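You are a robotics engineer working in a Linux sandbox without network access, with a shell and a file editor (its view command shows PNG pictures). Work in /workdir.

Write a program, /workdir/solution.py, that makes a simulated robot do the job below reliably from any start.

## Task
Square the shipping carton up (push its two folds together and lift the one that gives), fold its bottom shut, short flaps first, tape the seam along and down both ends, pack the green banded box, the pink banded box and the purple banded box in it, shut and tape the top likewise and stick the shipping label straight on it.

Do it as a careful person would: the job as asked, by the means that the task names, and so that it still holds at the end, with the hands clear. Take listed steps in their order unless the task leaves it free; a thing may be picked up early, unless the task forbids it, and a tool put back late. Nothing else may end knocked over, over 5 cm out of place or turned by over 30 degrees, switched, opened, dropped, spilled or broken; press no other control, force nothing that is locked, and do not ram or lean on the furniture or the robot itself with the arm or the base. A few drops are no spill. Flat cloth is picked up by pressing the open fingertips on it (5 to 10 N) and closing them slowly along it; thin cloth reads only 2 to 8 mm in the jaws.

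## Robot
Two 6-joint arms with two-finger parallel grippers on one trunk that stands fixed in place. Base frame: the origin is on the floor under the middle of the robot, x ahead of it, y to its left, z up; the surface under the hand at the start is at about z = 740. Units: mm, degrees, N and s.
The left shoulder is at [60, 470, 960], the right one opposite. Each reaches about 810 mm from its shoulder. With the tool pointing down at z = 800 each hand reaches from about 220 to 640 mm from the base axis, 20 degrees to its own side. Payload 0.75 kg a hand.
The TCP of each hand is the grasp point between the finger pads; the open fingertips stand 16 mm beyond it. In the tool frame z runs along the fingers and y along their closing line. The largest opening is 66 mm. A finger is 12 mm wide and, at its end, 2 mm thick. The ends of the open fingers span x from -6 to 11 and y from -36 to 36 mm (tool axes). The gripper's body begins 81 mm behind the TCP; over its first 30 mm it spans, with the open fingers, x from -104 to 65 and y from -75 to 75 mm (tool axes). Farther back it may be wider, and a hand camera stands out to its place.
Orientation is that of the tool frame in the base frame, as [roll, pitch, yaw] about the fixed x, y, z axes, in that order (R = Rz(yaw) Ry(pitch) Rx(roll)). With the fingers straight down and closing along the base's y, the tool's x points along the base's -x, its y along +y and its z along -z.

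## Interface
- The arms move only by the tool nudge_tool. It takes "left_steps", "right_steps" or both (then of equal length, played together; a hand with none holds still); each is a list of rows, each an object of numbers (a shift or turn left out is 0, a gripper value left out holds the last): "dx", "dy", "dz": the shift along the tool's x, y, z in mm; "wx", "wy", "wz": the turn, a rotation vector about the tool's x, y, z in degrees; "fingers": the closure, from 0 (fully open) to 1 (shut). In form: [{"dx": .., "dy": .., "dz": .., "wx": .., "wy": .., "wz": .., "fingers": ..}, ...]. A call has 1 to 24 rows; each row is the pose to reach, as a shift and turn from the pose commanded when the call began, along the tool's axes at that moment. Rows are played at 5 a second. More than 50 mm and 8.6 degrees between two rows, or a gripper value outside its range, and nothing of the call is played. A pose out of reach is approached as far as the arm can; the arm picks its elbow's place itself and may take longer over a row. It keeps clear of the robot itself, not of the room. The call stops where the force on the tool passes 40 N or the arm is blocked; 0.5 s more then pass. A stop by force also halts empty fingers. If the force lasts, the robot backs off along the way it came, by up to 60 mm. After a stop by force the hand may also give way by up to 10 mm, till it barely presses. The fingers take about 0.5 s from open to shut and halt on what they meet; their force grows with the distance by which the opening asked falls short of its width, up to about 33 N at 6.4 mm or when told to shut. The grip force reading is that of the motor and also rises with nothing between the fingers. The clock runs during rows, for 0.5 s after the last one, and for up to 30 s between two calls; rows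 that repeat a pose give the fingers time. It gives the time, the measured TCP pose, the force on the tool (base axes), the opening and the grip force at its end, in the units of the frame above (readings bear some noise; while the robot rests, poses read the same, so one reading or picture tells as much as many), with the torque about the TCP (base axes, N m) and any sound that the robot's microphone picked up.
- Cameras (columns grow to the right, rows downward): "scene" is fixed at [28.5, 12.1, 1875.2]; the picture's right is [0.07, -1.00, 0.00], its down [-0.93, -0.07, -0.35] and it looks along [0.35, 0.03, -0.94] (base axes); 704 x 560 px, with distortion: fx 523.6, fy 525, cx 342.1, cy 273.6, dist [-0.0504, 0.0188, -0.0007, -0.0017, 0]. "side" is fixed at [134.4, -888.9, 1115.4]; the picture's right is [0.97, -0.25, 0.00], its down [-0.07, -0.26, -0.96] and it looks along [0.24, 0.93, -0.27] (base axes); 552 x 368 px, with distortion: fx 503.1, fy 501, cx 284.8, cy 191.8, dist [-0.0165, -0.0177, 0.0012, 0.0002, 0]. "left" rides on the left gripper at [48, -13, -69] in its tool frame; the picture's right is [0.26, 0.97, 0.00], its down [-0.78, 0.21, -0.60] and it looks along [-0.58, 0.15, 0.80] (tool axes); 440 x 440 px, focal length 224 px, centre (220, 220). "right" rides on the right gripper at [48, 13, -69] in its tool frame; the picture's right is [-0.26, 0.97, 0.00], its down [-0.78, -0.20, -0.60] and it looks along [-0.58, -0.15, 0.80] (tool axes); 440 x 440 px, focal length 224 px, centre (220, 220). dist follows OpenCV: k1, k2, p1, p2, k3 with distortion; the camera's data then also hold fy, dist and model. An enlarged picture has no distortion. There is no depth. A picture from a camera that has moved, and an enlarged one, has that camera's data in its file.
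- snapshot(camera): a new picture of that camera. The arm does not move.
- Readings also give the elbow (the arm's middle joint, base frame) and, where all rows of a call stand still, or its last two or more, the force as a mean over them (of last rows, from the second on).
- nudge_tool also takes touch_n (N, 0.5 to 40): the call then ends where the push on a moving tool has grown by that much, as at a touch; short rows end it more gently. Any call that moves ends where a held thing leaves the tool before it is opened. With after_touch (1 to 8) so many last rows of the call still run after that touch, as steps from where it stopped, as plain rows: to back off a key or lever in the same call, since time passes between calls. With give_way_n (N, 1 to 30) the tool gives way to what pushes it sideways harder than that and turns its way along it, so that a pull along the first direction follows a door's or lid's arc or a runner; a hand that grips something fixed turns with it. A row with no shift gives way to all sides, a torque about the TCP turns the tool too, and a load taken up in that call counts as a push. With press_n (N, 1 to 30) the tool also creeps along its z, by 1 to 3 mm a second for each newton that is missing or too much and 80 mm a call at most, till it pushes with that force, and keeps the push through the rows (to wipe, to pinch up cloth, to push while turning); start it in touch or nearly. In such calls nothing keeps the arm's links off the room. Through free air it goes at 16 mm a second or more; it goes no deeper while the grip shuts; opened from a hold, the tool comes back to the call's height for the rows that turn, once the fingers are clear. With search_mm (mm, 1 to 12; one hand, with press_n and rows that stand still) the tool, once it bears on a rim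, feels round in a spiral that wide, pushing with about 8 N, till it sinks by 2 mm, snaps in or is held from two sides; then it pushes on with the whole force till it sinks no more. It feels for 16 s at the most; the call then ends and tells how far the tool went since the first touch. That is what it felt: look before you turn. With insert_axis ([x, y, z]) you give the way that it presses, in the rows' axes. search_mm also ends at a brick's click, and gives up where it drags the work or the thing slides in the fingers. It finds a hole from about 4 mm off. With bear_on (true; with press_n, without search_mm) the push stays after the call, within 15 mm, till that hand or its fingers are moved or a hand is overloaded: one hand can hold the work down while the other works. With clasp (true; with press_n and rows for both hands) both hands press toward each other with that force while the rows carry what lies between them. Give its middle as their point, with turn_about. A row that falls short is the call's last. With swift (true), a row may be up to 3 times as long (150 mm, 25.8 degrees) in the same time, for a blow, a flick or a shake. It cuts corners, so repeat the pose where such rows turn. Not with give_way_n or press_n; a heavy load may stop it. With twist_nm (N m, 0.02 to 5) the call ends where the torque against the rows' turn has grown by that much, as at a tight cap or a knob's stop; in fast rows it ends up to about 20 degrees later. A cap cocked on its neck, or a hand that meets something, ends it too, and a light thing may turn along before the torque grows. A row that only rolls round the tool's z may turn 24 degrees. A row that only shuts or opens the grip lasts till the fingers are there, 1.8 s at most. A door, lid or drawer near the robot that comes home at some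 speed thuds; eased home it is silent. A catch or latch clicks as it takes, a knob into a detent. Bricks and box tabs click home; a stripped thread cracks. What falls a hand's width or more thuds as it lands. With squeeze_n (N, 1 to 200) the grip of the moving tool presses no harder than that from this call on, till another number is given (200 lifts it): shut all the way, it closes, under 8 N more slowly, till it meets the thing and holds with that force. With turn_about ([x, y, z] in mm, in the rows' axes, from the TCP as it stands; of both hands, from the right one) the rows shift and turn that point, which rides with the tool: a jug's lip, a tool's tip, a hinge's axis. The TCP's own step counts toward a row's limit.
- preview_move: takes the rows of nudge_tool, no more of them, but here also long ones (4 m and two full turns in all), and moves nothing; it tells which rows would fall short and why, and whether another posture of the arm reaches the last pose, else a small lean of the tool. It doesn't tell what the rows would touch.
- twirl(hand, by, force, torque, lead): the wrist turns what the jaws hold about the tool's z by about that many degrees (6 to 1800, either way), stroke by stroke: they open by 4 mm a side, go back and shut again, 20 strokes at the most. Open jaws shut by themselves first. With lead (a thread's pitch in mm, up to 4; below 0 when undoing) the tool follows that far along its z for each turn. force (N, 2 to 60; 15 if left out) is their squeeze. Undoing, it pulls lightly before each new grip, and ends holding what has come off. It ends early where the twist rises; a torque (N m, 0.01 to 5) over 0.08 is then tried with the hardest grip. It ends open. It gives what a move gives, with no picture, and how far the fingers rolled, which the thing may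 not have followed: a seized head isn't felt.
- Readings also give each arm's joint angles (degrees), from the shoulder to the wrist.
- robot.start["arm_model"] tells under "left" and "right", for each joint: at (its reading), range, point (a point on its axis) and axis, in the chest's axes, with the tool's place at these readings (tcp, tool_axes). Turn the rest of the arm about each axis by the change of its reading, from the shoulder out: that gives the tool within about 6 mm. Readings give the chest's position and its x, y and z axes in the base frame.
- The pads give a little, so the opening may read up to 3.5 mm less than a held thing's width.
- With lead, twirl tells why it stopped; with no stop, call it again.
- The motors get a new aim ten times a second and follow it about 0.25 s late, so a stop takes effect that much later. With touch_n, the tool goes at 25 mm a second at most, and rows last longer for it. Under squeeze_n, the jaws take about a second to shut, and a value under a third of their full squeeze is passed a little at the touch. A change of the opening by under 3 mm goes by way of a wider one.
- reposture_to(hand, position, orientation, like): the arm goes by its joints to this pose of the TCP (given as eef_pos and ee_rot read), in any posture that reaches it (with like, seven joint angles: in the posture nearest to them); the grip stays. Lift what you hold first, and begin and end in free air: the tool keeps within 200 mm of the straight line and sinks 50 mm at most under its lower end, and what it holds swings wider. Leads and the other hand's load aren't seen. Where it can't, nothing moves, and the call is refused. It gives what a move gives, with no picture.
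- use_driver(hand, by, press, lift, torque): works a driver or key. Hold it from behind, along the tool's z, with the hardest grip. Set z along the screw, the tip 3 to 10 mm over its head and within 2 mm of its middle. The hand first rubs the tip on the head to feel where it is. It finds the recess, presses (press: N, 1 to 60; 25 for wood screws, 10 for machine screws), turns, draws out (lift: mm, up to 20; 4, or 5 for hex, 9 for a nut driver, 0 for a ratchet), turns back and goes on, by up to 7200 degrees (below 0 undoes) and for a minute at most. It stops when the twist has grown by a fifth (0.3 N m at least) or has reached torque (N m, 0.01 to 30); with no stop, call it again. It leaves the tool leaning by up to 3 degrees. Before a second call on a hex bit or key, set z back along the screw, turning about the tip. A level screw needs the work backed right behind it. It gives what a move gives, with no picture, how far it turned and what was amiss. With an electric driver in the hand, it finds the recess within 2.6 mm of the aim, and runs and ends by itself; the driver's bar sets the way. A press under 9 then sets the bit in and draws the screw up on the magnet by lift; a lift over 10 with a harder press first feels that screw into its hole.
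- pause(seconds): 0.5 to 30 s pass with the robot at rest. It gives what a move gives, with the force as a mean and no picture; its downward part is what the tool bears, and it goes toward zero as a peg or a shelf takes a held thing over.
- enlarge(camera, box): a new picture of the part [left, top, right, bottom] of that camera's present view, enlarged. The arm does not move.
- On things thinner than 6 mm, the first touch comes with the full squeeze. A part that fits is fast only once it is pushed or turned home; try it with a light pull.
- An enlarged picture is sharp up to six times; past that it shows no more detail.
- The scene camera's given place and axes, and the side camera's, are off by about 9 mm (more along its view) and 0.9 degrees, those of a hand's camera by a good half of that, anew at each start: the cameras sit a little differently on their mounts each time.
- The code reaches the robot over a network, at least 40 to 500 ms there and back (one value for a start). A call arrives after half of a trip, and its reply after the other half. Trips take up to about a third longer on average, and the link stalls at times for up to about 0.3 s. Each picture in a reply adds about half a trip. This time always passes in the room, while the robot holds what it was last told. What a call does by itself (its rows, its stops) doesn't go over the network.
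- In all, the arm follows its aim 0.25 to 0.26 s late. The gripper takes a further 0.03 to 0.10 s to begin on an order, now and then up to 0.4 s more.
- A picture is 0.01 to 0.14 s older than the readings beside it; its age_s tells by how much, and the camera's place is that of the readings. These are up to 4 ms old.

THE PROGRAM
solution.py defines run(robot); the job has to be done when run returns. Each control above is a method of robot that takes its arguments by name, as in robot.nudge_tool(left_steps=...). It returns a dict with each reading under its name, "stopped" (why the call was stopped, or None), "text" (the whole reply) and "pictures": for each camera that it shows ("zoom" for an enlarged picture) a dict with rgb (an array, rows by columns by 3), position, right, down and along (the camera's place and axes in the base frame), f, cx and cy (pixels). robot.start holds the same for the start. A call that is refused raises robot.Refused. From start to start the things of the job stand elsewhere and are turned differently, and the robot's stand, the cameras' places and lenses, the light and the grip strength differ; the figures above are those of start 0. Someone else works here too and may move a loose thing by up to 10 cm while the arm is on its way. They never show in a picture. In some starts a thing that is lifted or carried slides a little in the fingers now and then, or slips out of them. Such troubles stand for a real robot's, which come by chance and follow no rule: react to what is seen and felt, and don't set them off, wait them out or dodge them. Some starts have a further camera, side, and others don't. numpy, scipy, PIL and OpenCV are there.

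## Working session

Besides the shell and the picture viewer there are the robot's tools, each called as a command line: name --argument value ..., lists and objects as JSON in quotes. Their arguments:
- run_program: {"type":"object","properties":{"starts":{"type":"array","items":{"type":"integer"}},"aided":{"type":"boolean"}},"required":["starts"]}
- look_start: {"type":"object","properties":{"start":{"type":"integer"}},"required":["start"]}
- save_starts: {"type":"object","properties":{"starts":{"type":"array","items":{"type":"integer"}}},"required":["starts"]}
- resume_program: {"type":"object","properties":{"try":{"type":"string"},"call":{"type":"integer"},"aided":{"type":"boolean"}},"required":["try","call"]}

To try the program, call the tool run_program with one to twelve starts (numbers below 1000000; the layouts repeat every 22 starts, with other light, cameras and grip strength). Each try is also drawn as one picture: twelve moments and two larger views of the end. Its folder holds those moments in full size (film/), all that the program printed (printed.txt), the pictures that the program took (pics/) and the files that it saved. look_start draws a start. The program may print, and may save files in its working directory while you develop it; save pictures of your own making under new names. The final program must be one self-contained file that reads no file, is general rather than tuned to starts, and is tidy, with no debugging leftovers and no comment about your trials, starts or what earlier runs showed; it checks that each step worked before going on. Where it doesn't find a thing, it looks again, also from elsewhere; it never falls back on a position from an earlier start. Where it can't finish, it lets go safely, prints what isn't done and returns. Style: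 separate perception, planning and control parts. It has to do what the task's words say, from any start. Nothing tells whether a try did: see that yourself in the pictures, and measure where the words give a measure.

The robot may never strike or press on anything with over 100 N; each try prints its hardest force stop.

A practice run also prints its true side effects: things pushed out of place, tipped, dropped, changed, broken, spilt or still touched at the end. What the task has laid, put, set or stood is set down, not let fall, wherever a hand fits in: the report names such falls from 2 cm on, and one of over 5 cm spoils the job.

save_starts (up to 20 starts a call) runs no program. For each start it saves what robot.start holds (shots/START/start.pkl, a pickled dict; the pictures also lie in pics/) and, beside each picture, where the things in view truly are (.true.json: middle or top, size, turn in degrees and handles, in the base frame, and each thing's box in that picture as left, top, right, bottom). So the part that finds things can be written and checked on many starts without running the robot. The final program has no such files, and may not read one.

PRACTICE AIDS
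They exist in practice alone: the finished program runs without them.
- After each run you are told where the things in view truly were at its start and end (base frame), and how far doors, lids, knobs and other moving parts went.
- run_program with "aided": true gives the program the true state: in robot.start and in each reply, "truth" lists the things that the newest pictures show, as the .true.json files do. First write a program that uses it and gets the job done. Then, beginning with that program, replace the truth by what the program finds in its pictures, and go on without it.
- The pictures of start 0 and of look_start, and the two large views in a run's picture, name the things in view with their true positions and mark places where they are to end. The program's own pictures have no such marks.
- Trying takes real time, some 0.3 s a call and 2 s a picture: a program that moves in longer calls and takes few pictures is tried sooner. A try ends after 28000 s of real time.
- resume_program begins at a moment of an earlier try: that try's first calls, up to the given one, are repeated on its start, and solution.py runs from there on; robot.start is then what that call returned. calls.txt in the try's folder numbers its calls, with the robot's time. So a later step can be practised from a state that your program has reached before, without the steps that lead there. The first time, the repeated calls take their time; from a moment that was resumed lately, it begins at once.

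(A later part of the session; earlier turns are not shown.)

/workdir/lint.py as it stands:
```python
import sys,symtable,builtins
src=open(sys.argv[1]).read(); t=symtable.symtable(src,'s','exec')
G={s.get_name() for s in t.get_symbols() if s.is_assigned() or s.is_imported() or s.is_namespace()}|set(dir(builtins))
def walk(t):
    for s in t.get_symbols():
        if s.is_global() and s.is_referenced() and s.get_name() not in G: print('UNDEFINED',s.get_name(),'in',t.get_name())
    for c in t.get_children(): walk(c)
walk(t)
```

```bash
cd /workdir && ls && wc -l src/* exp/* && cat mk.sh && cat src/a_geometry.py src/d_motion.py
```

```text
dry.py
exp
kin.py
lg.sh
lint.py
mk.sh
mm.py
mont.py
pics
pv.sh
runs
shots
solution.py
src
start0
tmp
tr.py
  163 src/a_geometry.py
  181 src/d_motion.py
   45 exp/a1.py
   19 exp/a2.py
   38 exp/a3.py
   11 exp/a4.py
  120 exp/base.py
  100 exp/dbg.py
   30 exp/e1.py
   29 exp/e2.py
   10 exp/e3.py
   22 exp/e4.py
   28 exp/e5.py
   56 exp/e6.py
   27 exp/e7.py
   28 exp/e8.py
   28 exp/e9.py
   65 exp/s1.py
   37 exp/s2.py
   59 exp/s3.py
   33 exp/s4.py
   14 exp/s5.py
   96 exp/s6.py
   34 exp/s7.py
   42 exp/s8.py
   44 exp/s9.py
    7 exp/t.py
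   13 exp/t1.py
 1379 total
#!/bin/bash
# mk.sh "exp files" [run-number stage]
cd /workdir; cat src/[a-y]_*.py exp/dbg.py $(for e in $1; do echo exp/$e.py; done) > solution.py
if [ -n "$2" ]; then f=$(ls runs/$2_*/ck_$3.txt); echo "RESUME='$(cut -d' ' -f2 $f)'" >> solution.py; echo resume $(dirname $f) call $(cut -d' ' -f1 $f); else echo "RESUME=None" >> solution.py; fi
python3 lint.py solution.py
import numpy as np
import cv2
from scipy.ndimage import gaussian_filter, map_coordinates
from scipy.optimize import least_squares
from scipy.spatial.transform import Rotation

# ---------------------------------------------------------------------------
# Geometry and kinematics (mm, degrees, base frame)
# ---------------------------------------------------------------------------
HANDS = ("left", "right")
X, Y, Z = np.eye(3)
TABLE = 740.0
TIP = 16.0                      # the fingertips beyond the TCP
UPPER_ARM = np.array([60.0, 0.0, 300.0])
FOREARM, WRIST = 300.0, 200.0
SHOULDER = {"left": np.array([60.0, 470.0, 960.0]), "right": np.array([60.0, -470.0, 960.0])}
MIRROR = {"left": -1.0, "right": 1.0}
JOINT_LOW = np.array([-175.0, -104.0, 2.0, -175.0, -105.0, -175.0])
JOINT_HIGH = np.array([175.0, 70.0, 178.0, 175.0, 126.0, 175.0])
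FLANGE = np.array([[0.0, 0.0, 1.0], [0.0, 1.0, 0.0], [-1.0, 0.0, 0.0]])


class Trouble(Exception):
    """A step of the job could not be done."""


def vec(*values):
    return np.array(values, float)


def unit(v):
    return np.asarray(v, float) / np.linalg.norm(v)


def sin(deg):
    return np.sin(np.radians(deg))


def cos(deg):
    return np.cos(np.radians(deg))


def heading(v):
    return np.degrees(np.arctan2(v[1], v[0]))


def wrap(deg, period=360.0):
    return (deg + period / 2) % period - period / 2


def rot_x(deg):
    c, s = cos(deg), sin(deg)
    return np.array([[1, 0, 0], [0, c, -s], [0, s, c]])


def rot_y(deg):
    c, s = cos(deg), sin(deg)
    return np.array([[c, 0, s], [0, 1, 0], [-s, 0, c]])


def rot_z(deg):
    c, s = cos(deg), sin(deg)
    return np.array([[c, -s, 0], [s, c, 0], [0, 0, 1]])


def from_rotvec(deg):
    return cv2.Rodrigues(np.radians(np.asarray(deg, float)))[0]


def to_rotvec(R):
    return Rotation.from_matrix(R).as_rotvec(degrees=True)


def aim(azimuth, down, roll=0.0):
    """Tool axes with the fingers toward an azimuth and so far below level; at roll 0 they close level."""
    return rot_z(azimuth) @ rot_y(90 + down) @ rot_z(roll)


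class Pose:
    """A place and three axes."""

    def __init__(self, p=(0, 0, 0), R=None):
        self.p = np.array(p, float)
        self.R = np.eye(3) if R is None else np.array(R, float)

    def __matmul__(self, other):
        if isinstance(other, Pose):
            return Pose(self.p + self.R @ other.p, self.R @ other.R)
        return self.p + np.asarray(other, float) @ self.R.T

    def inverse(self):
        return Pose(-self.R.T @ self.p, self.R.T)

    def shifted(self, d):
        return Pose(self.p + np.asarray(d, float), self.R)

    def turned(self, R, about):
        return Pose(np.asarray(about) + R @ (self.p - about), R @ self.R)

    def toward(self, other, t):
        return Pose(self.p + (other.p - self.p) * t, self.R @ from_rotvec(to_rotvec(self.R.T @ other.R) * t))

    def gap(self, other):
        return np.linalg.norm(other.p - self.p), np.linalg.norm(to_rotvec(self.R.T @ other.R))


def tip_at(point, R, across=0.0):
    """The TCP pose that puts the fingertips (or the point `across` mm along the tool's y) on a point."""
    return Pose(np.asarray(point, float) - R @ vec(0, across, TIP), R)


def arm_points(hand, q):
    """The elbow, the wrist's centre and the tool's axes."""
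    s = MIRROR[hand]
    upper = rot_z(s * q[0]) @ rot_y(q[1])
    fore = upper @ rot_y(q[2] - 90)
    elbow = SHOULDER[hand] + upper @ UPPER_ARM
    return elbow, elbow + fore[:, 0] * FOREARM, fore @ rot_x(s * q[3]) @ rot_y(q[4]) @ rot_x(s * q[5]) @ FLANGE


def forward(hand, q):
    _, wrist, R = arm_points(hand, q)
    return Pose(wrist + WRIST * R[:, 2], R)


def flip_wrist(q):
    return q * vec(1, 1, 1, 1, -1, 1) + vec(0, 0, 0, 180, 0, 180)


def inverse(hand, pose, near=None):
    """The joint angles for a TCP pose, in the posture nearest to `near`; None beyond the arm's length."""
    w = pose.p - WRIST * pose.R[:, 2] - SHOULDER[hand]
    flat, reach, upper = np.hypot(w[0], w[1]), np.linalg.norm(w), np.linalg.norm(UPPER_ARM)
    c = (reach ** 2 + upper ** 2 - FOREARM ** 2) / (2 * reach * upper)
    if abs(c) > 1:
        return None
    rise = np.degrees(np.arctan2(w[2], flat) + np.arccos(c))
    slope = heading((flat - upper * cos(rise), w[2] - upper * sin(rise)))
    lean = 90 - rise - heading((UPPER_ARM[2], UPPER_ARM[0]))
    M = (rot_z(heading(w)) @ rot_y(-slope)).T @ pose.R @ FLANGE.T
    s = MIRROR[hand]
    q = vec(s * heading(w), lean, 90 - slope - lean, s * heading((-M[2, 0], M[1, 0])),
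            np.degrees(np.arccos(np.clip(M[0, 0], -1, 1))), s * heading((M[0, 2], M[0, 1])))
    if near is None:
        return q
    options = [near + wrap(c - near) for c in (q, flip_wrist(q))]
    return min(options, key=lambda c: np.abs(c - near).sum())


def jacobian(hand, q, point):
    """How a point that rides with the tool moves (mm) for one radian at each joint."""
    s = MIRROR[hand]
    elbow, wrist, R = arm_points(hand, q)
    level, along = rot_z(s * q[0]) @ Y, (wrist - elbow) / FOREARM
    bend = from_rotvec(along * s * q[3]) @ level
    joints = ((s * Z, SHOULDER[hand]), (level, SHOULDER[hand]), (level, elbow),
              (s * along, wrist), (bend, wrist), (s * R[:, 2], wrist))
    return np.array([np.cross(axis, point - origin) for axis, origin in joints]).T


def joint_margin(q):
    return -180.0 if q is None else min((q - JOINT_LOW).min(), (JOINT_HIGH - q).min())


# ---------------------------------------------------------------------------
# Control: moving the arms
# ---------------------------------------------------------------------------
STIFFNESS = vec(68.0, 265.0, 260.0, 40.0, 60.0, 10.4)     # N m a radian, from the waist to the wrist


class Stop:
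    """A waypoint: a pose, a finger closure, and a push (N) that the point `at` (tool frame) is to exert there."""

    def __init__(self, pose, fingers=None, push=(0, 0, 0), at=(0, 0, TIP)):
        self.pose, self.fingers, self.push, self.at = pose, fingers, np.array(push, float), np.array(at, float)

    def toward(self, other, t):
        return Stop(self.pose.toward(other.pose, t), other.fingers, self.push + (other.push - self.push) * t, other.at)


class Arm:
    """One arm: where it is told to be, where it is, and what its joints' offsets and friction are."""

    def __init__(self, name, reply):
        self.name = name
        self.offset = np.zeros(6)                                   # true angles less read angles
        self.drag = np.c_[np.zeros(6), [0.15, 0.55, 0.45, 0.25, 0.3, 0.25]]   # droop and friction band
        self.drag_cov = np.tile(np.diag([0.3, 0.03]), (6, 1, 1))
        self.way = np.zeros(6)
        self.load, self.load_at = 0.0, np.zeros(3)                  # weight held (N), and where (tool frame)
        self.read(reply)
        self.resync()

    def read(self, reply):
        rpy = reply[self.name + "_ee_rot"]
        self.reading = Pose(reply[self.name + "_eef_pos"], rot_z(rpy[2]) @ rot_y(rpy[1]) @ rot_x(rpy[0]))
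        angles = np.delete(np.array(reply[self.name + "_joint angles"], float), 2)
        finer = inverse(self.name, self.reading, angles)
        self.angles = finer if finer is not None and np.abs(finer - angles).max() < 0.5 else angles
        self.force = np.array(reply[self.name + "_ft_force"], float)
        self.width = reply[self.name + "_gripper_width"]

    def resync(self):
        self.command, self.command_angles = self.reading, self.angles
        self.aim, self.goal_angles = Stop(self.pose), self.angles + self.offset

    @property
    def goal(self):
        return self.aim.pose

    @property
    def pose(self):
        return forward(self.name, self.angles + self.offset)

    @property
    def tip(self):
        return self.pose @ vec(0, 0, TIP)

    def commands(self, stops, free):
        """For each stop the (goal angles, way, command angles) that make up for offsets, friction and give."""
        out, way = [], self.way.copy()
        last = self.angles + self.offset if free else self.goal_angles
        near = self.goal_angles
        for stop in stops:
            pose = stop.pose
            near = inverse(self.name, pose, near)
            if joint_margin(None if near is None else near - self.offset) < 1.0:
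                raise Trouble("the %s arm cannot reach %s" % (self.name, np.round(pose.p)))
            moves = np.abs(near - last) > 0.06
            way = np.where(moves, np.sign(near - last), way)
            last = np.where(moves, near, last)
            torque = (stop.push @ jacobian(self.name, near, pose @ stop.at)
                      + self.load * Z @ jacobian(self.name, near, pose @ self.load_at))
            give = np.degrees(torque / 1000 / STIFFNESS)
            out.append((near, way, near - self.offset - self.drag[:, 0] + way * self.drag[:, 1] + give))
        return out

    def learn(self, before):
        """After a move through free air, refine the droop and friction of the joints that moved."""
        error = self.angles - self.command_angles
        for j in np.flatnonzero((np.abs(self.angles - before) > 0.15) & (np.abs(error) < 2.5)):
            H = vec(1, -self.way[j])
            P = self.drag_cov[j] + np.diag([0.02, 0.0005])
            gain = P @ H / (H @ P @ H + 0.03)
            self.drag[j] += gain * (error[j] - H @ self.drag[j])
            self.drag_cov[j] = P - np.outer(gain, H @ P)
        self.drag[:, 1] = np.clip(self.drag[:, 1], 0.0, 1.0)


class Motion:
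    """Plays paths of true poses. A waypoint is a Pose or a Stop."""

    ROWS = 24

    def __init__(self, robot):
        self.robot = robot
        self.reply = robot.start
        self.arms = {h: Arm(h, robot.start) for h in HANDS}
        self.left, self.right = self.arms["left"], self.arms["right"]

    def take(self, reply):
        self.reply = reply
        for arm in self.arms.values():
            arm.read(reply)
        return reply

    def spread(self, paths, step, turn):
        """Cut the waypoints of one or both hands into rows that are played together."""
        rows = {h: [] for h in paths}
        at = {h: self.arms[h].aim for h in paths}
        for points in zip(*paths.values()):
            points = {h: w if isinstance(w, Stop) else Stop(w) for h, w in zip(paths, points)}
            gaps = np.array([at[h].pose.gap(w.pose) + (np.linalg.norm(w.push - at[h].push),) for h, w in points.items()])
            n = max(1, int(np.ceil((gaps / (step, turn, 2.0)).max() - 1e-6)))
            for h, stop in points.items():
                rows[h] += [at[h].toward(stop, (k + 1) / n) for k in range(n)]
                at[h] = stop
        return rows

    def move(self, left=None, right=None, step=30.0, turn=6.0, free=True, **options):
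        """Follow the waypoints; `free` tells that nothing is touched. False where the robot stopped early."""
        paths = {h: w if isinstance(w, list) else [w] for h, w in zip(HANDS, (left, right)) if w is not None}
        rows = self.spread(paths, step, turn)
        for h in rows:
            self.arms[h].commands(rows[h], free)
        count = len(next(iter(rows.values())))
        for first in range(0, count, self.ROWS):
            if not self.play({h: r[first:first + self.ROWS] for h, r in rows.items()}, free, options):
                return False
        return True

    def play(self, rows, free, options):
        plans, steps = {}, {}
        for h, hand_rows in rows.items():
            arm = self.arms[h]
            plans[h] = arm.commands(hand_rows, free)
            steps[h + "_steps"], previous = [], arm.command
            for (_, _, angles), stop in zip(plans[h], hand_rows):
                target = forward(h, angles)
                excess = max(np.array(previous.gap(target)) / (49.0, 8.4))
                previous = previous.toward(target, 1 / excess) if excess > 1 else target
                change = arm.command.inverse() @ previous
                row = dict(zip(("dx", "dy", "dz", "wx", "wy", "wz"), map(float, np.r_[change.p, to_rotvec(change.R)])))
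                if stop.fingers is not None:
                    row["fingers"] = float(stop.fingers)
                steps[h + "_steps"].append(row)
            plans[h] = plans[h][-1] + (previous, arm.angles)
        reply = self.take(self.robot.nudge_tool(**steps, **options))
        halted = bool(reply["stopped"])
        for h, (goal_angles, way, angles, command, before) in plans.items():
            arm = self.arms[h]
            arm.aim, arm.goal_angles, arm.way = rows[h][-1], goal_angles, way
            arm.command, arm.command_angles = command, angles
            if halted or h + " hand out of reach" in reply["text"]:
                arm.resync()
            elif free:
                arm.learn(before)
        return not halted

    def sweep(self, hand, pose, count=8, flipped=False):
        """Waypoints on which the joints go evenly to a pose, with the wrist bent its usual way or the other."""
        start, end = self.arms[hand].goal_angles, inverse(hand, pose)
        if end is None:
            raise Trouble("the %s arm cannot reach %s" % (hand, np.round(pose.p)))
        if flipped:
            end = wrap(flip_wrist(end))
        return [forward(hand, start + (end - start) * (k + 1) / count) for k in range(count)]

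    def settle(self, hands, within=1.2, tries=3):
        """In free air, correct the hands till their tips are that close to where they were sent."""
        for _ in range(tries):
            off = {h: [self.arms[h].goal] * 2 for h in hands
                   if np.linalg.norm(self.arms[h].goal @ vec(0, 0, TIP) - self.arms[h].tip) > within}
            if not off:
                return
            self.move(**off)

    def grip(self, hand, closure, rows=3, **options):
        """Move only the fingers."""
        self.take(self.robot.nudge_tool(**{hand + "_steps": [{"fingers": float(closure)}] * rows}, **options))
        if self.reply["stopped"]:
            self.arms[hand].resync()
        return self.arms[hand].width
```

```bash
cd /workdir && cat exp/dbg.py exp/s9.py
```

```text
# ---- debugging aids (never in the final program)
import pickle, json, time
np.set_printoptions(precision=1, suppress=True, linewidth=250)
_L = []
def log(*a):
    if not _L: _L.append(open('log.txt', 'w', buffering=1))
    print(*a, file=_L[0])
class Spy:
    def __init__(s, robot):
        s.r = robot; s.start = robot.start; s.Refused = robot.Refused; s.T = {}; s.fresh = set(); s.n = 0
        s.cams = dict(robot.start.get('pictures', {})); s.note(robot.start)
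    def note(s, r):
        for x in r.get('truth') or []:
            n = x['name'].replace('shipping ', '').replace('carton ', ''); s.T[n] = x; s.fresh.add(n)
        for k, c in r.get('pictures', {}).items(): s.cams[k] = c
        return r
    def __getattr__(s, k):
        f = getattr(s.r, k)
        def g(**kw):
            s.n += 1
            return s.note(f(**kw))
        return g
    def zoom(s, cam, P, r):
        if cam not in s.cams: s.snapshot(camera=cam)
        c = s.cams[cam]; d = np.array(P) - c['position']; z = d @ c['along']
        u = [c['cx'] + c['f'] * (d @ c['right']) / z, c['cy'] + c['f'] * (d @ c['down']) / z]; h, w = c['rgb'].shape[:2]
        r = r * c['f'] / z
        box = [int(np.clip(x, 0, m)) for x, m in zip([u[0] - r, u[1] - r * h / w, u[0] + r, u[1] + r * h / w], [w, h, w, h])]
        return s.enlarge(camera=cam, box=box)
    def state(s, tag=''):
        T = s.T; c = T.get('carton', {}) if 'carton' in s.fresh else {}
        log('#%d' % s.n, tag, '   carton', c.get('centre'), c.get('yaw'), c.get('tilt'), ' '.join('%s=%.0f' % (k[:2] + k.split()[1][0].upper(), v['now']) for k, v in sorted(T.items(), key=lambda kv: kv[0].split()[1:2] + [kv[0]]) if 'now' in v and k in s.fresh)); s.fresh = set()
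_play = Motion.play
def play(self, rows, free, options):
    want = {h: rows[h][-1].pose for h in rows}
    ok = _play(self, rows, free, options)
    for h in rows:
        a = self.arms[h]; t = want[h] @ vec(0, 0, TIP)
        log('  #%d t%.0f %s tip' % (self.robot.n, self.reply['time'], h[0]), *t.round().astype(int), 'err', *(a.tip - t).round(1), 'r%.1f' % a.pose.gap(want[h])[1], 'F', *a.force.round().astype(int), 'w%.1f' % a.width, 'q', *a.angles.round().astype(int))
    if ok:
        with open('stiff.jsonl', 'a') as f:
            for h in rows:
                a = self.arms[h]; f.write(json.dumps([h, list(a.command_angles), list(a.angles), list(a.force), self.reply[h + '_wrist_torque']]) + '\n')
    extra = [l[:170] for l in self.reply['text'].split('\n') if not l.startswith(('time', 'left_', 'right_', 'chest', 'right joints', 'left joints', 'truth', 'stops so far'))]
    if extra: log('     !!', extra)
    return ok
Motion.play = play
def begin(robot, calib=None):
    r = Spy(robot); m = Motion(r)
    calib = calib or {'left': [-0.07, -0.29, 0.3, 0.55, -0.63, -3.13], 'right': [0.66, -0.35, 0.72, -1.58, -2.26, -1.81]}
    for h in HANDS: m.arms[h].offset = np.array(calib[h]); m.arms[h].resync()
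    return r, m
def frame(r):
    r.zoom('scene',[378,50,750],300); c=r.T['carton']
    return Pose([c['centre'][0],c['centre'][1],0],rot_z(c['yaw']+90))

# ---- stages with checkpoints
import base64, io
class Pk(pickle.Pickler):
    def persistent_id(s,o):
        if not isinstance(o,type) and type(o).__name__ in globals() and globals()[type(o).__name__] is type(o) and type(o) is not Rotation: return (type(o).__name__,o.__dict__)
class Unp(pickle.Unpickler):
    def persistent_load(s,i):
        o=object.__new__(globals()[i[0]]); o.__dict__.update(i[1]); return o
def dumps(o):
    b=io.BytesIO(); Pk(b).dump(o); return base64.b64encode(b.getvalue()).decode()
def truth_box(r, cam='scene', P=(380,40,850)):
    """carton frame (x to left wall, y front->back wall, z to top flaps) and shear from the truth"""
    r.fresh=set(); r.zoom(cam,P,320); T={k:r.T[k] for k in r.fresh}
    th=[v['now'] if 'back' not in k else 180-v['now'] for k,v in T.items() if k.endswith('wall')]; th=np.mean(th) if th else 90
    u=vec(-cos(th),sin(th),0); A=vec(120,0,0)-82.5*u; B=A-[240,0,0]
    W={'front':((A+B)/2,-Y),'back':((A+B)/2+165*u,Y),'left':(A+82.5*u,vec(sin(th),cos(th),0)),'right':(B+82.5*u,-vec(sin(th),cos(th),0))}
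    a,b=[],[]
    for w,(c,n) in W.items():
        k='carton' if w=='front' else w+' wall'
        if k in T: a.append(c+1.75*n); b.append(T[k]['centre'])
        for e,s in (('top',1),('bottom',-1)):
            k='%s %s flap'%(w,e)
            if k in T:
                f=T[k]['now']; h=64.5 if w in('front','back') else 60.7
                a.append(c+s*h*Z+42*(s*Z*cos(f)-n*sin(f))+1.75*n); b.append(T[k]['centre'])
    a,b=np.array(a),np.array(b); R=Rotation.align_vectors(b-b.mean(0),a-a.mean(0))[0].as_matrix(); K=Pose(b.mean(0)-R@a.mean(0),R)
    log('#%d >> box'%r.n,K.p,'az %.1f'%heading(R[:,0]),'x_z %.1f'%np.degrees(np.arcsin(R[2,0])),'up',(R[:,2]*100).round().astype(int),'fit %.1f'%np.abs(K@a-b).max(),'th %.0f'%th,' '.join('%s=%.0f'%(k[:2]+k.split()[1][0].upper(),v['now']) for k,v in sorted(T.items(),key=lambda kv:kv[0].split()[1:2]+[kv[0]]) if 'flap' in k), *[v for k,v in T.items() if 'tape' in k and 'gun' not in k])
    return K,th
def upright(K):
    az=heading(K.R[:,0]); az=az if az>-20 else az+180
    return Pose(K.p,rot_z(az))
def run(robot):
    r,m=begin(robot); S={}; todo=STAGES
    if RESUME:
        name,n,arms,S=Unp(io.BytesIO(base64.b64decode(RESUME))).load(); r.n=n
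        for h in HANDS: m.arms[h].__dict__.update(arms[h])
        todo=STAGES[[f.__name__ for f in STAGES].index(name)+1:]
    for f in todo:
        log('>> ====',f.__name__)
        try: f(r,m,S)
        except Trouble as e: log('>> TROUBLE',e); print('TROUBLE',e); break
        open('ck_%s.txt'%f.__name__,'w').write('%d %s'%(r.n,dumps((f.__name__,r.n,{h:a.__dict__ for h,a in m.arms.items()},S))))
        log('>> checkpoint',f.__name__,r.n)
def peek(r,m,S):
    K,th=truth_box(r); K=upright(K)
    m.move(left=Stop(tip_at(K@vec(175,-45,50),aim(-55,45)),0)); r.snapshot(camera='left'); r.zoom('left',K@vec(123,0,0),85); r.zoom('side',K@vec(-123,0,0),100)
    m.move(left=Stop(tip_at([330,170,1000],aim(-70,50)),1))
def pinch(r,m,S):
    L=Pose([413,-417,821],rot_z(0)); roll=S['roll']=ROLL
    g=L@tip_at([-57+20,0,0],aim(0,32,roll)); g=g.shifted(-4.5*g.R[:,0]); S['HL']=L.inverse()@g
    pre=g.shifted([-35,0,8])
    m.move(right=[Stop(p,.45) for p in m.sweep('right',pre.shifted([20,0,60]),8,True)],turn=8)
    m.move(right=pre); m.settle(['right']); r.zoom('side',L@vec(-50,0,0),130)
    m.move(right=g,step=8); m.settle(['right']); r.zoom('side',L@vec(-50,0,0),130); r.snapshot(camera='right')
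    log('>> w',m.grip('right',1)); r.zoom('side',L@vec(-50,0,0),130)
    for d in ((0,0,15),(0,0,35),(-10,0,60),(-20,0,100)):
        m.move(right=g.shifted(d),step=6,free=False); r.zoom('side',L@vec(-20,0,d[2]/2),130); log('>>',r.T.get('label'),m.right.width)
    r.snapshot(camera='right')
ROLL=90
STAGES=[putback2,peek,pinch]
def swing(r,m,hand,pose,flipped=False):
    a=m.arms[hand]; q=inverse(hand,pose); q=wrap(flip_wrist(q)) if flipped else q
    c=q-a.offset; P=forward(hand,c); rpy=Rotation.from_matrix(P.R).as_euler('xyz',degrees=True)
    rep=m.take(r.reposture_to(hand=hand,position=list(map(float,P.p)),orientation=list(map(float,rpy)),like=list(map(float,np.insert(c,2,0)))))
    log('>> swing',hand,rep['time'],a.angles-c,[l[:200] for l in rep['text'].split('\n') if not l.startswith(('time','left_','right_','chest','truth'))])
    a.way=np.sign(c-a.command_angles); a.command,a.command_angles,a.aim,a.goal_angles=P,c,Stop(pose),q
def stick(r,m,S):
    swing(r,m,'left',tip_at([330,170,1000],aim(-70,70)))
    K,th=truth_box(r); K=upright(K); T=K@Pose([0,42,66.3]); mid=T.p
    def at(x,z,pitch=32,w=0):
        R=aim(0,pitch,90); return Stop(T@Pose(vec(x,0,z)-R@vec(4.5,0,TIP),R),1-w/66)
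    m.move(right=m.right.goal.shifted([20,0,60]))
    swing(r,m,'right',at(-10,110).pose)
    m.move(right=at(-8,80)); m.settle(['right']); r.zoom('side',mid+Z*30,130); log('>>',r.T.get('label'))
    for x,z,p in ((-7,58,32),(-18,42,30),(-30,22,27),(-35,8,25)):
        m.move(right=at(x,z,p),step=5,free=False); r.zoom('side',mid+Z*30,130); log('>>',r.T.get('label'))
    dab=lambda x,gap,P=0: Stop(touch(T,vec(x,0,gap),Z,aim(165,60),P).pose,.45,push=-Z*P)
    m.move(left=dab(35,40)); m.move(left=[dab(35,0),dab(35,0,6)],step=8,free=False)
    m.move(left=[dab(35,10),dab(8,10),dab(8,0),dab(8,0,8)],step=8,free=False); r.zoom('side',mid+Z*30,130); log('>>',r.T.get('label'))
    m.move(right=[at(-35,12,25,8),at(-35,16,25,16)],step=3,free=False); r.zoom('side',mid+Z*30,130)
    for x in (-45,-60,-90):
        m.move(right=at(x,16,25,16),step=4,free=False); r.zoom('side',mid+Z*30,130); log('>>',r.T.get('label'))
    m.move(right=Stop(at(-90,30,35,16).pose.shifted([0,-90,70])))
    for x in (-20,-45):
        m.move(left=[dab(x+28,0,0),dab(x+28,14),dab(x,14),dab(x,0),dab(x,0,6)],step=8,free=False)
    m.move(left=[dab(-45,0),dab(-45,40),dab(100,100)],step=15,free=False); r.zoom('side',mid+Z*30,130); r.zoom('scene',mid,150); log('>>',r.T.get('label'),T.p); truth_box(r)
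STAGES=[putback2,peek,pinch,stick]
```

```bash
cd /workdir && cat exp/s1.py exp/s2.py exp/s3.py exp/s4.py
```

```text
def need(ok):
    if not ok: raise Trouble('stopped')
def square(r,m,S):
    x=365
    RL=aim(-90,88); RR=aim(90,88)
    m.move(left=Stop(tip_at([x,300,950],RL),0),right=Stop(tip_at([x,-190,950],RR),0))
    m.move(left=tip_at([x,290,800],RL),right=tip_at([x,-187,770],RR))
    m.move(right=tip_at([x,-187,745],RR),step=8)
    m.move(right=tip_at([x,-150,745],RR),step=6)
    m.move(right=tip_at([x,-165,790],RR))
    C=frame(r); r.state()
    def L(v,z,dl,P=0,s=0): return Stop(C@tip_at([0,v+s,z],aim(-90,dl)),push=C.R@vec(0,-P,0))
    def R(v,z,dr,P=0,s=0,up=0): return Stop(C@tip_at([0,v+s,z],aim(90,dr)),push=C.R@vec(0,P,up))
    want=748.7
    for k in range(4):
        m.move(left=L(136,765,90),right=R(-299,765,75))
        zr=want
        for j in range(3):
            m.move(left=L(134,743.5,90),right=R(-296,zr,75),step=5,free=j==0)
            m.move(left=L(126,743.5,90,3),right=R(-287,zr,75,3),step=4,free=False)
            e=m.right.tip[2]-want
            if abs(e)<0.6: break
            zr-=e
        for z,P,dr in ((0,7,75),(20,9,72),(45,11,66),(70,12,64),(70,15,64),(90,18,64)):
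            ok=m.move(left=L(126,743.5,90,P),right=R(126-np.sqrt(413**2-(z+7)**2),zr+z,dr,P,up=0),step=6,turn=3,free=False)
            d=np.linalg.norm(m.left.tip-m.right.tip); log('>>',want,z,P,'d %.1f'%d,m.left.force,m.right.force)
            if d<410 or not ok: break
        th=truth_box(r)[1]
        if th>8: break
        want+=-1.2 if d<400 else 1.2
        m.move(right=R(-287,zr+10*(d<400),75,1),left=L(126,743.5,90,1),step=6,free=False)
        m.move(left=L(136,765,90),right=R(-299,765,75),step=6); C=frame(r)
    need(th>8)
    def both(t,P,s=-110,sr=153,dl=46,dr=60,out=0):
        psi=max(0,t-92); B=vec(-120,744); A=B+240*vec(cos(psi),sin(psi)); w=t-psi
        u=vec(-cos(w),sin(w)); n=vec(sin(w),cos(w))
        l=A+vec(4+out,0)+vec(0,1)*(11*cos(dl)-2.5+out); rr=B+sr*u-(4*n if sr<160 else vec(3,0))-[out,0]
        f=unit(rr-l)*P
        return Stop(C@tip_at([0,l[0]+s,l[1]],aim(-90,dl)),push=C.R@vec(0,*f)),Stop(C@tip_at([0,rr[0]+s,rr[1]],aim(90,dr)),push=-C.R@vec(0,*f))
    def go(ps):
        need(m.move(left=[p[0] for p in ps],right=[p[1] for p in ps],step=10,turn=4,free=False))
    go([both(t,P,np.interp(t,[30,80],[0,-110]),np.interp(t,[60,85],[165,153]),np.interp(t,[25,70],[85,46]),np.interp(t,[30,88],[64,60])) for t,P in ((35,7),(50,5),(60,4),(70,3),(80,3),(90,3))])
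    for hold in (12,10,10):
        go([both(t,3) for t in np.r_[np.arange(90,141,10)]]); truth_box(r)
        r.pause(seconds=hold)
        go([both(t,2*(t>92)) for t in (130,120,110,100,92)]+[both(92,0,out=20)]); K,th=truth_box(r)
        if th>84: break
    need(th>84)
def clamp(K,P,out=0,lift=0,psi=35,pivot=aim(90,45)):
    """K: x along the carton to the left hand, z where the left hand's back is"""
    x=K.R[:,0]
    return (Stop(K@tip_at([124.5+out,0,lift],aim(180,psi)),0,push=-x*P),
            Stop(tip_at(K@vec(-124.5-out,0,0)+Z*lift,pivot),1,push=x*P))
def both(m,ps,**kw):
    need(m.move(left=[p[0] for p in ps],right=[p[1] for p in ps],**kw))
def stand(r,m,S):
    K=upright(truth_box(r)[0])
    both(m,[clamp(K,0,22)]); m.settle(HANDS,2)
    both(m,[clamp(K,0),clamp(K,6)],step=5,free=False); truth_box(r)
    def at(f,up=14): return Pose([*(K.p[:2]+(vec(385,40)-K.p[:2])*f/90),740+86*cos(f)+149*sin(f)+up],rot_z(90)@rot_x(f))
    both(m,[clamp(at(f),6) for f in (0,15,30,45)],step=10,turn=5,free=False); truth_box(r)
    both(m,[clamp(at(f),6) for f in (60,75,90)],step=10,turn=5,free=False); truth_box(r)
    both(m,[clamp(at(90,-2),6),clamp(at(90,-2),0)],step=4,free=False); truth_box(r)
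    both(m,[clamp(at(90,0),0,25)],step=8); truth_box(r)
STAGES=[square,stand]
def on_flap(K,out,f,s,R,P=0,side=0,gap=0,fingers=1):
    """tip on a flap's outer face. out: outward unit vector in K"""
    half,h=(121.75,60.7) if out[0] else (84.25,64.5)
    o=vec(*out,0); n=o*cos(f)+Z*sin(f); p=o*half+Z*h+s*(Z*cos(f)-o*sin(f))+n*(3.75+gap)+side*np.cross(Z,o)
    return Stop(K@tip_at(p,R),fingers,push=-K.R@n*P)
def shorts(r,m,S):
    K,th=truth_box(r); K=upright(K)
    def at(f,P=0,gap=0,s=None):
        s=s or np.interp(f,[30,60,135],[60,50,32]); R=aim(-90,np.interp(f,[30,100],[65,80]))
        return on_flap(K,(1,0),f,s,R,P,-12,gap),on_flap(K,(-1,0),f,s,R,P,12,gap)
    m.move(left=m.left.goal.shifted([0,50,60]),right=m.right.goal.shifted([0,-50,60]))
    both(m,[at(0,0,75),at(0,0,32)]); m.settle(HANDS,2)
    both(m,[at(f,2) for f in range(0,61,15)],step=8,free=False); truth_box(r)
    both(m,[at(f,3) for f in (75,90,105,120,135,151)],step=8,free=False); truth_box(r)
    r.pause(seconds=22); truth_box(r)
    both(m,[at(f,1,s=34) for f in (120,100)]+[at(70,s=50),at(25,0,30)],step=10,free=False); truth_box(r)
def longs(r,m,S):
    K,th=truth_box(r); K=upright(K)
    def at(f,P=0,gap=0,s=62): return on_flap(K,(0,-1),f,s,aim(165,35),P,35,gap),on_flap(K,(0,1),f,s,aim(-35,45),P,-35,gap)
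    l,rr=at(0,0,30); x=K.R[:,0]; y=K.R[:,1]
    both(m,[(Stop(Pose(l.pose.p+x*190+y*100,l.pose.R)),Stop(rr.pose.shifted(-x*210-y*100))),(Stop(l.pose.shifted(x*150)),Stop(rr.pose.shifted(-x*190))),(l,rr)]); m.settle(HANDS,2); truth_box(r)
    for fs in ((0,10,20),(30,45),(60,75,90)):
        both(m,[at(f,3) for f in fs],step=8,free=False); truth_box(r)
    r.pause(seconds=20); truth_box(r)
    both(m,[at(f,1) for f in (80,60)]+[at(45),at(45,0,30)],step=10,free=False); truth_box(r)
STAGES=[square,stand,shorts,longs]
def creep(r,m,S):
    K,th=truth_box(r); K=upright(K)
    def at(f,P=0,gap=0,s=None):
        s=s or np.interp(f,[60,135],[45,32]); R=aim(-90,np.interp(f,[30,100],[65,80]))
        return on_flap(K,(1,0),f,s,R,P,-12,gap),on_flap(K,(-1,0),f,s,R,P,12,gap)
    for top,n in ((135,2),(135,4),(150,1)):
        both(m,[at(f,3) for f in (60,90,105,120,top)],step=8,free=False)
        for k in range(n): r.pause(seconds=30)
        truth_box(r)
        both(m,[at(f,1,s=34) for f in (120,100)]+[at(70,s=45),at(45,0,10)],step=10,free=False); truth_box(r)
    r.pause(seconds=30);truth_box(r)
def shift(r,m,S):
    K,th=truth_box(r); K=upright(K); x=K.R[:,0]; T=Pose([385,0,K.p[2]],rot_z(148))
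    def c(K,P,out=0,lift=0):
        a=heading(K.R[:,0]); x=K.R[:,0]
        return (Stop(tip_at(K@vec(125+out,0,15+lift),aim(np.interp(a,[90,148],[-95,-73]),30)),1,push=-x*P),
                Stop(tip_at(K@vec(-125-out,0,15+lift),aim(np.interp(a,[90,148],[90,115]),30)),1,push=x*P))
    m.move(left=m.left.goal.shifted(x*150+Z*20),right=m.right.goal.shifted(-x*210+Z*20))
    both(m,[c(K,0,50,70),c(K,0,22)]); m.settle(HANDS,2)
    both(m,[c(K,0),c(K,6)],step=5,free=False)
    both(m,[c(K.shifted(Z*10),6)]+[c(K.toward(T,t).shifted(Z*10),6) for t in (.25,.5,.75,1)]+[c(T.shifted(-Z*2),6),c(T.shifted(-Z*2),0)],step=10,turn=4,free=False)
    both(m,[c(T,0,25)],step=8); truth_box(r)
RO=vec(138,-52,775)
def gun_at(K,x,z,lean,y=0):
    xg=-(sin(lean)*X+cos(lean)*Z); R=np.c_[xg,np.cross(Y,xg),Y]
    return K@Pose(vec(x,y,z)-R@RO,R)
def fetch(r,m,S):
    K,th=truth_box(r); K=upright(K); S['K']=K
    r.zoom('scene',[411,-275,775],200); g=r.T['red tape gun']
    G=Pose([*g['centre'][:2],0],rot_z(g['yaw'])); H=Pose([-50,-17.5,771],aim(0,58,180)); g=G@H; S['H']=H; S['g']=g
    m.move(right=m.right.goal.shifted([20,-100,100]))
    m.move(right=[Stop(p,0.3) for p in m.sweep('right',g.shifted([0,0,170]))],turn=8)
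    m.move(right=g.shifted([0,0,60]));m.settle(['right'])
    m.move(right=g,step=10); m.grip('right',1); log('>> w',m.right.width)
    m.right.load,m.right.load_at=2,H.inverse()@vec(-50,-17,775)
    N=vec(148,-52,746); up=lambda p,d,yaw=0: (G@Pose().turned(rot_z(yaw)@rot_y(p),N)).shifted(d)@H
    m.move(right=[up(p,[-p*.8,0,0]) for p in range(10,61,10)],step=12,turn=4,free=False)
    m.right.load,m.right.load_at=4,H.inverse()@vec(20,-10,775)
    m.move(right=[up(68,[-80,10,40]),up(75,[-130,30,110],-35),up(85,[-130,50,170],-80),gun_at(K,-185,60,-10,110)@H],step=15,turn=5)
    hold=lambda z,P=0: Stop(K@tip_at([25,0,z],aim(180,55)),0,push=-Z*P)
    m.move(left=[m.left.goal.shifted(Z*170),hold(160)]); m.settle(['left'])
    m.move(left=[hold(100,3),hold(68,8)],step=8,free=False); truth_box(r)
def tape(r,m,S):
    K,th=truth_box(r); K=upright(K); H=S['H']; RT=H.inverse()@RO
    def P(x,z,l,f=(0,0)): return Stop(gun_at(K,x,z,l)@H,push=K.R@vec(f[0],0,f[1]),at=RT)
    def look(tag,rad=110):
        p=m.right.pose@RT; r.zoom('side',p,rad); g=r.T.get('red tape gun',{})
        log('>>',tag,'roller',K.inverse()@p,'gun',H@(m.right.pose.inverse()@vec(*g.get('centre',[0,0,0])))-[0,0,775],g.get('yaw'),g.get('tilt'),[v for k,v in r.T.items() if 'tape' in k and 'gun' not in k])
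    m.move(right=[P(-165,30,-10),P(-160,11,-15)],step=15); m.settle(['right']); look('before')
    m.move(right=P(-136.5,11,-15,(4,0)),step=4,free=False); look('touch')
    m.move(right=P(-136.5,64,-15,(3,0)),step=5,free=False); look('up')
    m.move(right=[P(-133,74,-12,(2,-1)),P(-123,79.3,-10,(0,-3)),P(-70,79.3,0,(0,-4))],step=5,free=False); look('top'); truth_box(r)
STAGES=[square,stand,shorts,creep,longs,shift,fetch,tape]
def tape2(r,m,S):
    K,th=truth_box(r); K=upright(K); H=S['H']; RT=H.inverse()@RO
    def P(x,z,l,f=(0,0)): return Stop(gun_at(K,x,z,l)@H,push=K.R@vec(f[0],0,f[1]),at=RT)
    def look(tag,rad=110,cam='side'):
        p=m.right.pose@RT; r.zoom(cam,p,rad); g=r.T.get('red tape gun',{})
        log('>>',tag,'roller',K.inverse()@p,'gun',H@(m.right.pose.inverse()@vec(*g.get('centre',[0,0,0])))-[0,0,775],g.get('yaw'),g.get('tilt'),[v for k,v in r.T.items() if 'tape' in k and 'gun' not in k])
    hold=lambda z,P=0: Stop(K@tip_at([30,-58,z],aim(115,40)),1,push=-Z*P)
    m.move(left=[m.left.goal.shifted(Z*40),hold(100)]); m.move(left=hold(69,8),step=6,free=False); truth_box(r)
    m.move(right=P(20,79.3,15,(0,-4)),step=6,free=False); look('mid')
    m.move(right=P(118,79.3,35,(0,-4)),step=6,turn=3,free=False); look('end',160)
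    m.move(right=[P(123,79.3,45,(0,-3)),P(132,75,52,(-2,-2)),P(136.5,64,56,(-3,0))],step=4,turn=3,free=False); look('corner')
    m.move(right=P(136.5,11,56,(-3,0)),step=5,free=False); look('down'); truth_box(r)
    for l in (48,42,36):
        m.move(right=P(136.5+max(0,49-l)*.4,11,l,(-3,0)),step=3,turn=2,free=False); look(l,70)
    m.move(right=P(175,11,45),step=5,free=False); look('off'); truth_box(r)
    m.move(right=[P(190,130,30)]); m.move(left=hold(140)); look('clear',250); r.zoom('scene',K.p,200); truth_box(r)
STAGES=[square,stand,shorts,creep,longs,shift,fetch,tape,tape2]
def tools(r,m,S):
    K,th=truth_box(r); K=upright(K); H=S['H'].shifted([0,5,0]); RT=H.inverse()@RO; m.right.load=2.6
    def P(x,z,l,f=(0,0)): return Stop(gun_at(K,x,z,l)@H,push=K.R@vec(f[0],0,f[1]),at=RT)
    def look(tag,rad=0,cam='side'):
        p=m.right.pose@RT
        if rad: r.zoom(cam,p,rad)
        log('>>',tag,'roller',K.inverse()@p,[l for l in m.reply['text'].split('\n') if 'heard' in l])
    return K,P,look
def tape(r,m,S):
    K,P,look=tools(r,m,S)
    m.move(left=Stop(K@tip_at([25,0,68],aim(180,55)),0,push=-Z*14),free=False)
    m.move(right=[P(-165,30,-10),P(-160,8,-15)],step=15); m.settle(['right']); look('before')
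    m.move(right=P(-136.5,8,-15,(5,0)),step=4,free=False); look('touch')
    m.move(right=P(-136.5,56,-15,(5,0)),step=5,free=False); look('up')
    m.move(right=[P(-136.5,62,-15,(1.2,0)),P(-134,80,-12,(1.2,0)),P(-116,82,-10,(0,0))],step=4,free=False); look('corner')
    m.move(right=P(-114,79.3,-10,(0,-6)),step=5,free=False); look('press',70)
    m.move(right=P(-50,79.3,-5,(0,-6)),step=5,free=False); look('top',110)
    hold=lambda z,P=0: Stop(K@tip_at([30,-58,z],aim(115,40)),1,push=-Z*P)
    m.move(left=[Stop(m.left.goal),m.left.goal.shifted(Z*40),hold(100)]); m.move(left=hold(69,13),step=6,free=False)
    for x in (20,110):
        m.move(right=P(x,79.3,np.interp(x,[-60,110],[-5,40]),(0,-6)),step=5,turn=3,free=False); look(x)
    look('end',110)
def tape2(r,m,S):
    K,P,look=tools(r,m,S)
    m.move(right=[P(120,80,45,(0,-1)),P(138,78,52),P(141,58,58)],step=4,turn=3,free=False); look('corner')
    m.move(right=P(136.5,56,58,(-5,0)),step=4,free=False); look('press',110)
    for z in (30,-5):
        m.move(right=P(136.5,z,58,(-5,0)),step=5,free=False); look(z)
    look('down',110); truth_box(r)
    for l in (50,44,38,32):
        m.move(right=P(136.5+max(0,49-l)*.5,-5,l,(-4,0)),step=3,turn=2,free=False); look(l,70)
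    m.move(right=P(175,0,45),step=5,free=False); look('off',110); truth_box(r)
STAGES=[square,stand,shorts,creep,longs,shift,fetch,tape,tape2]
```

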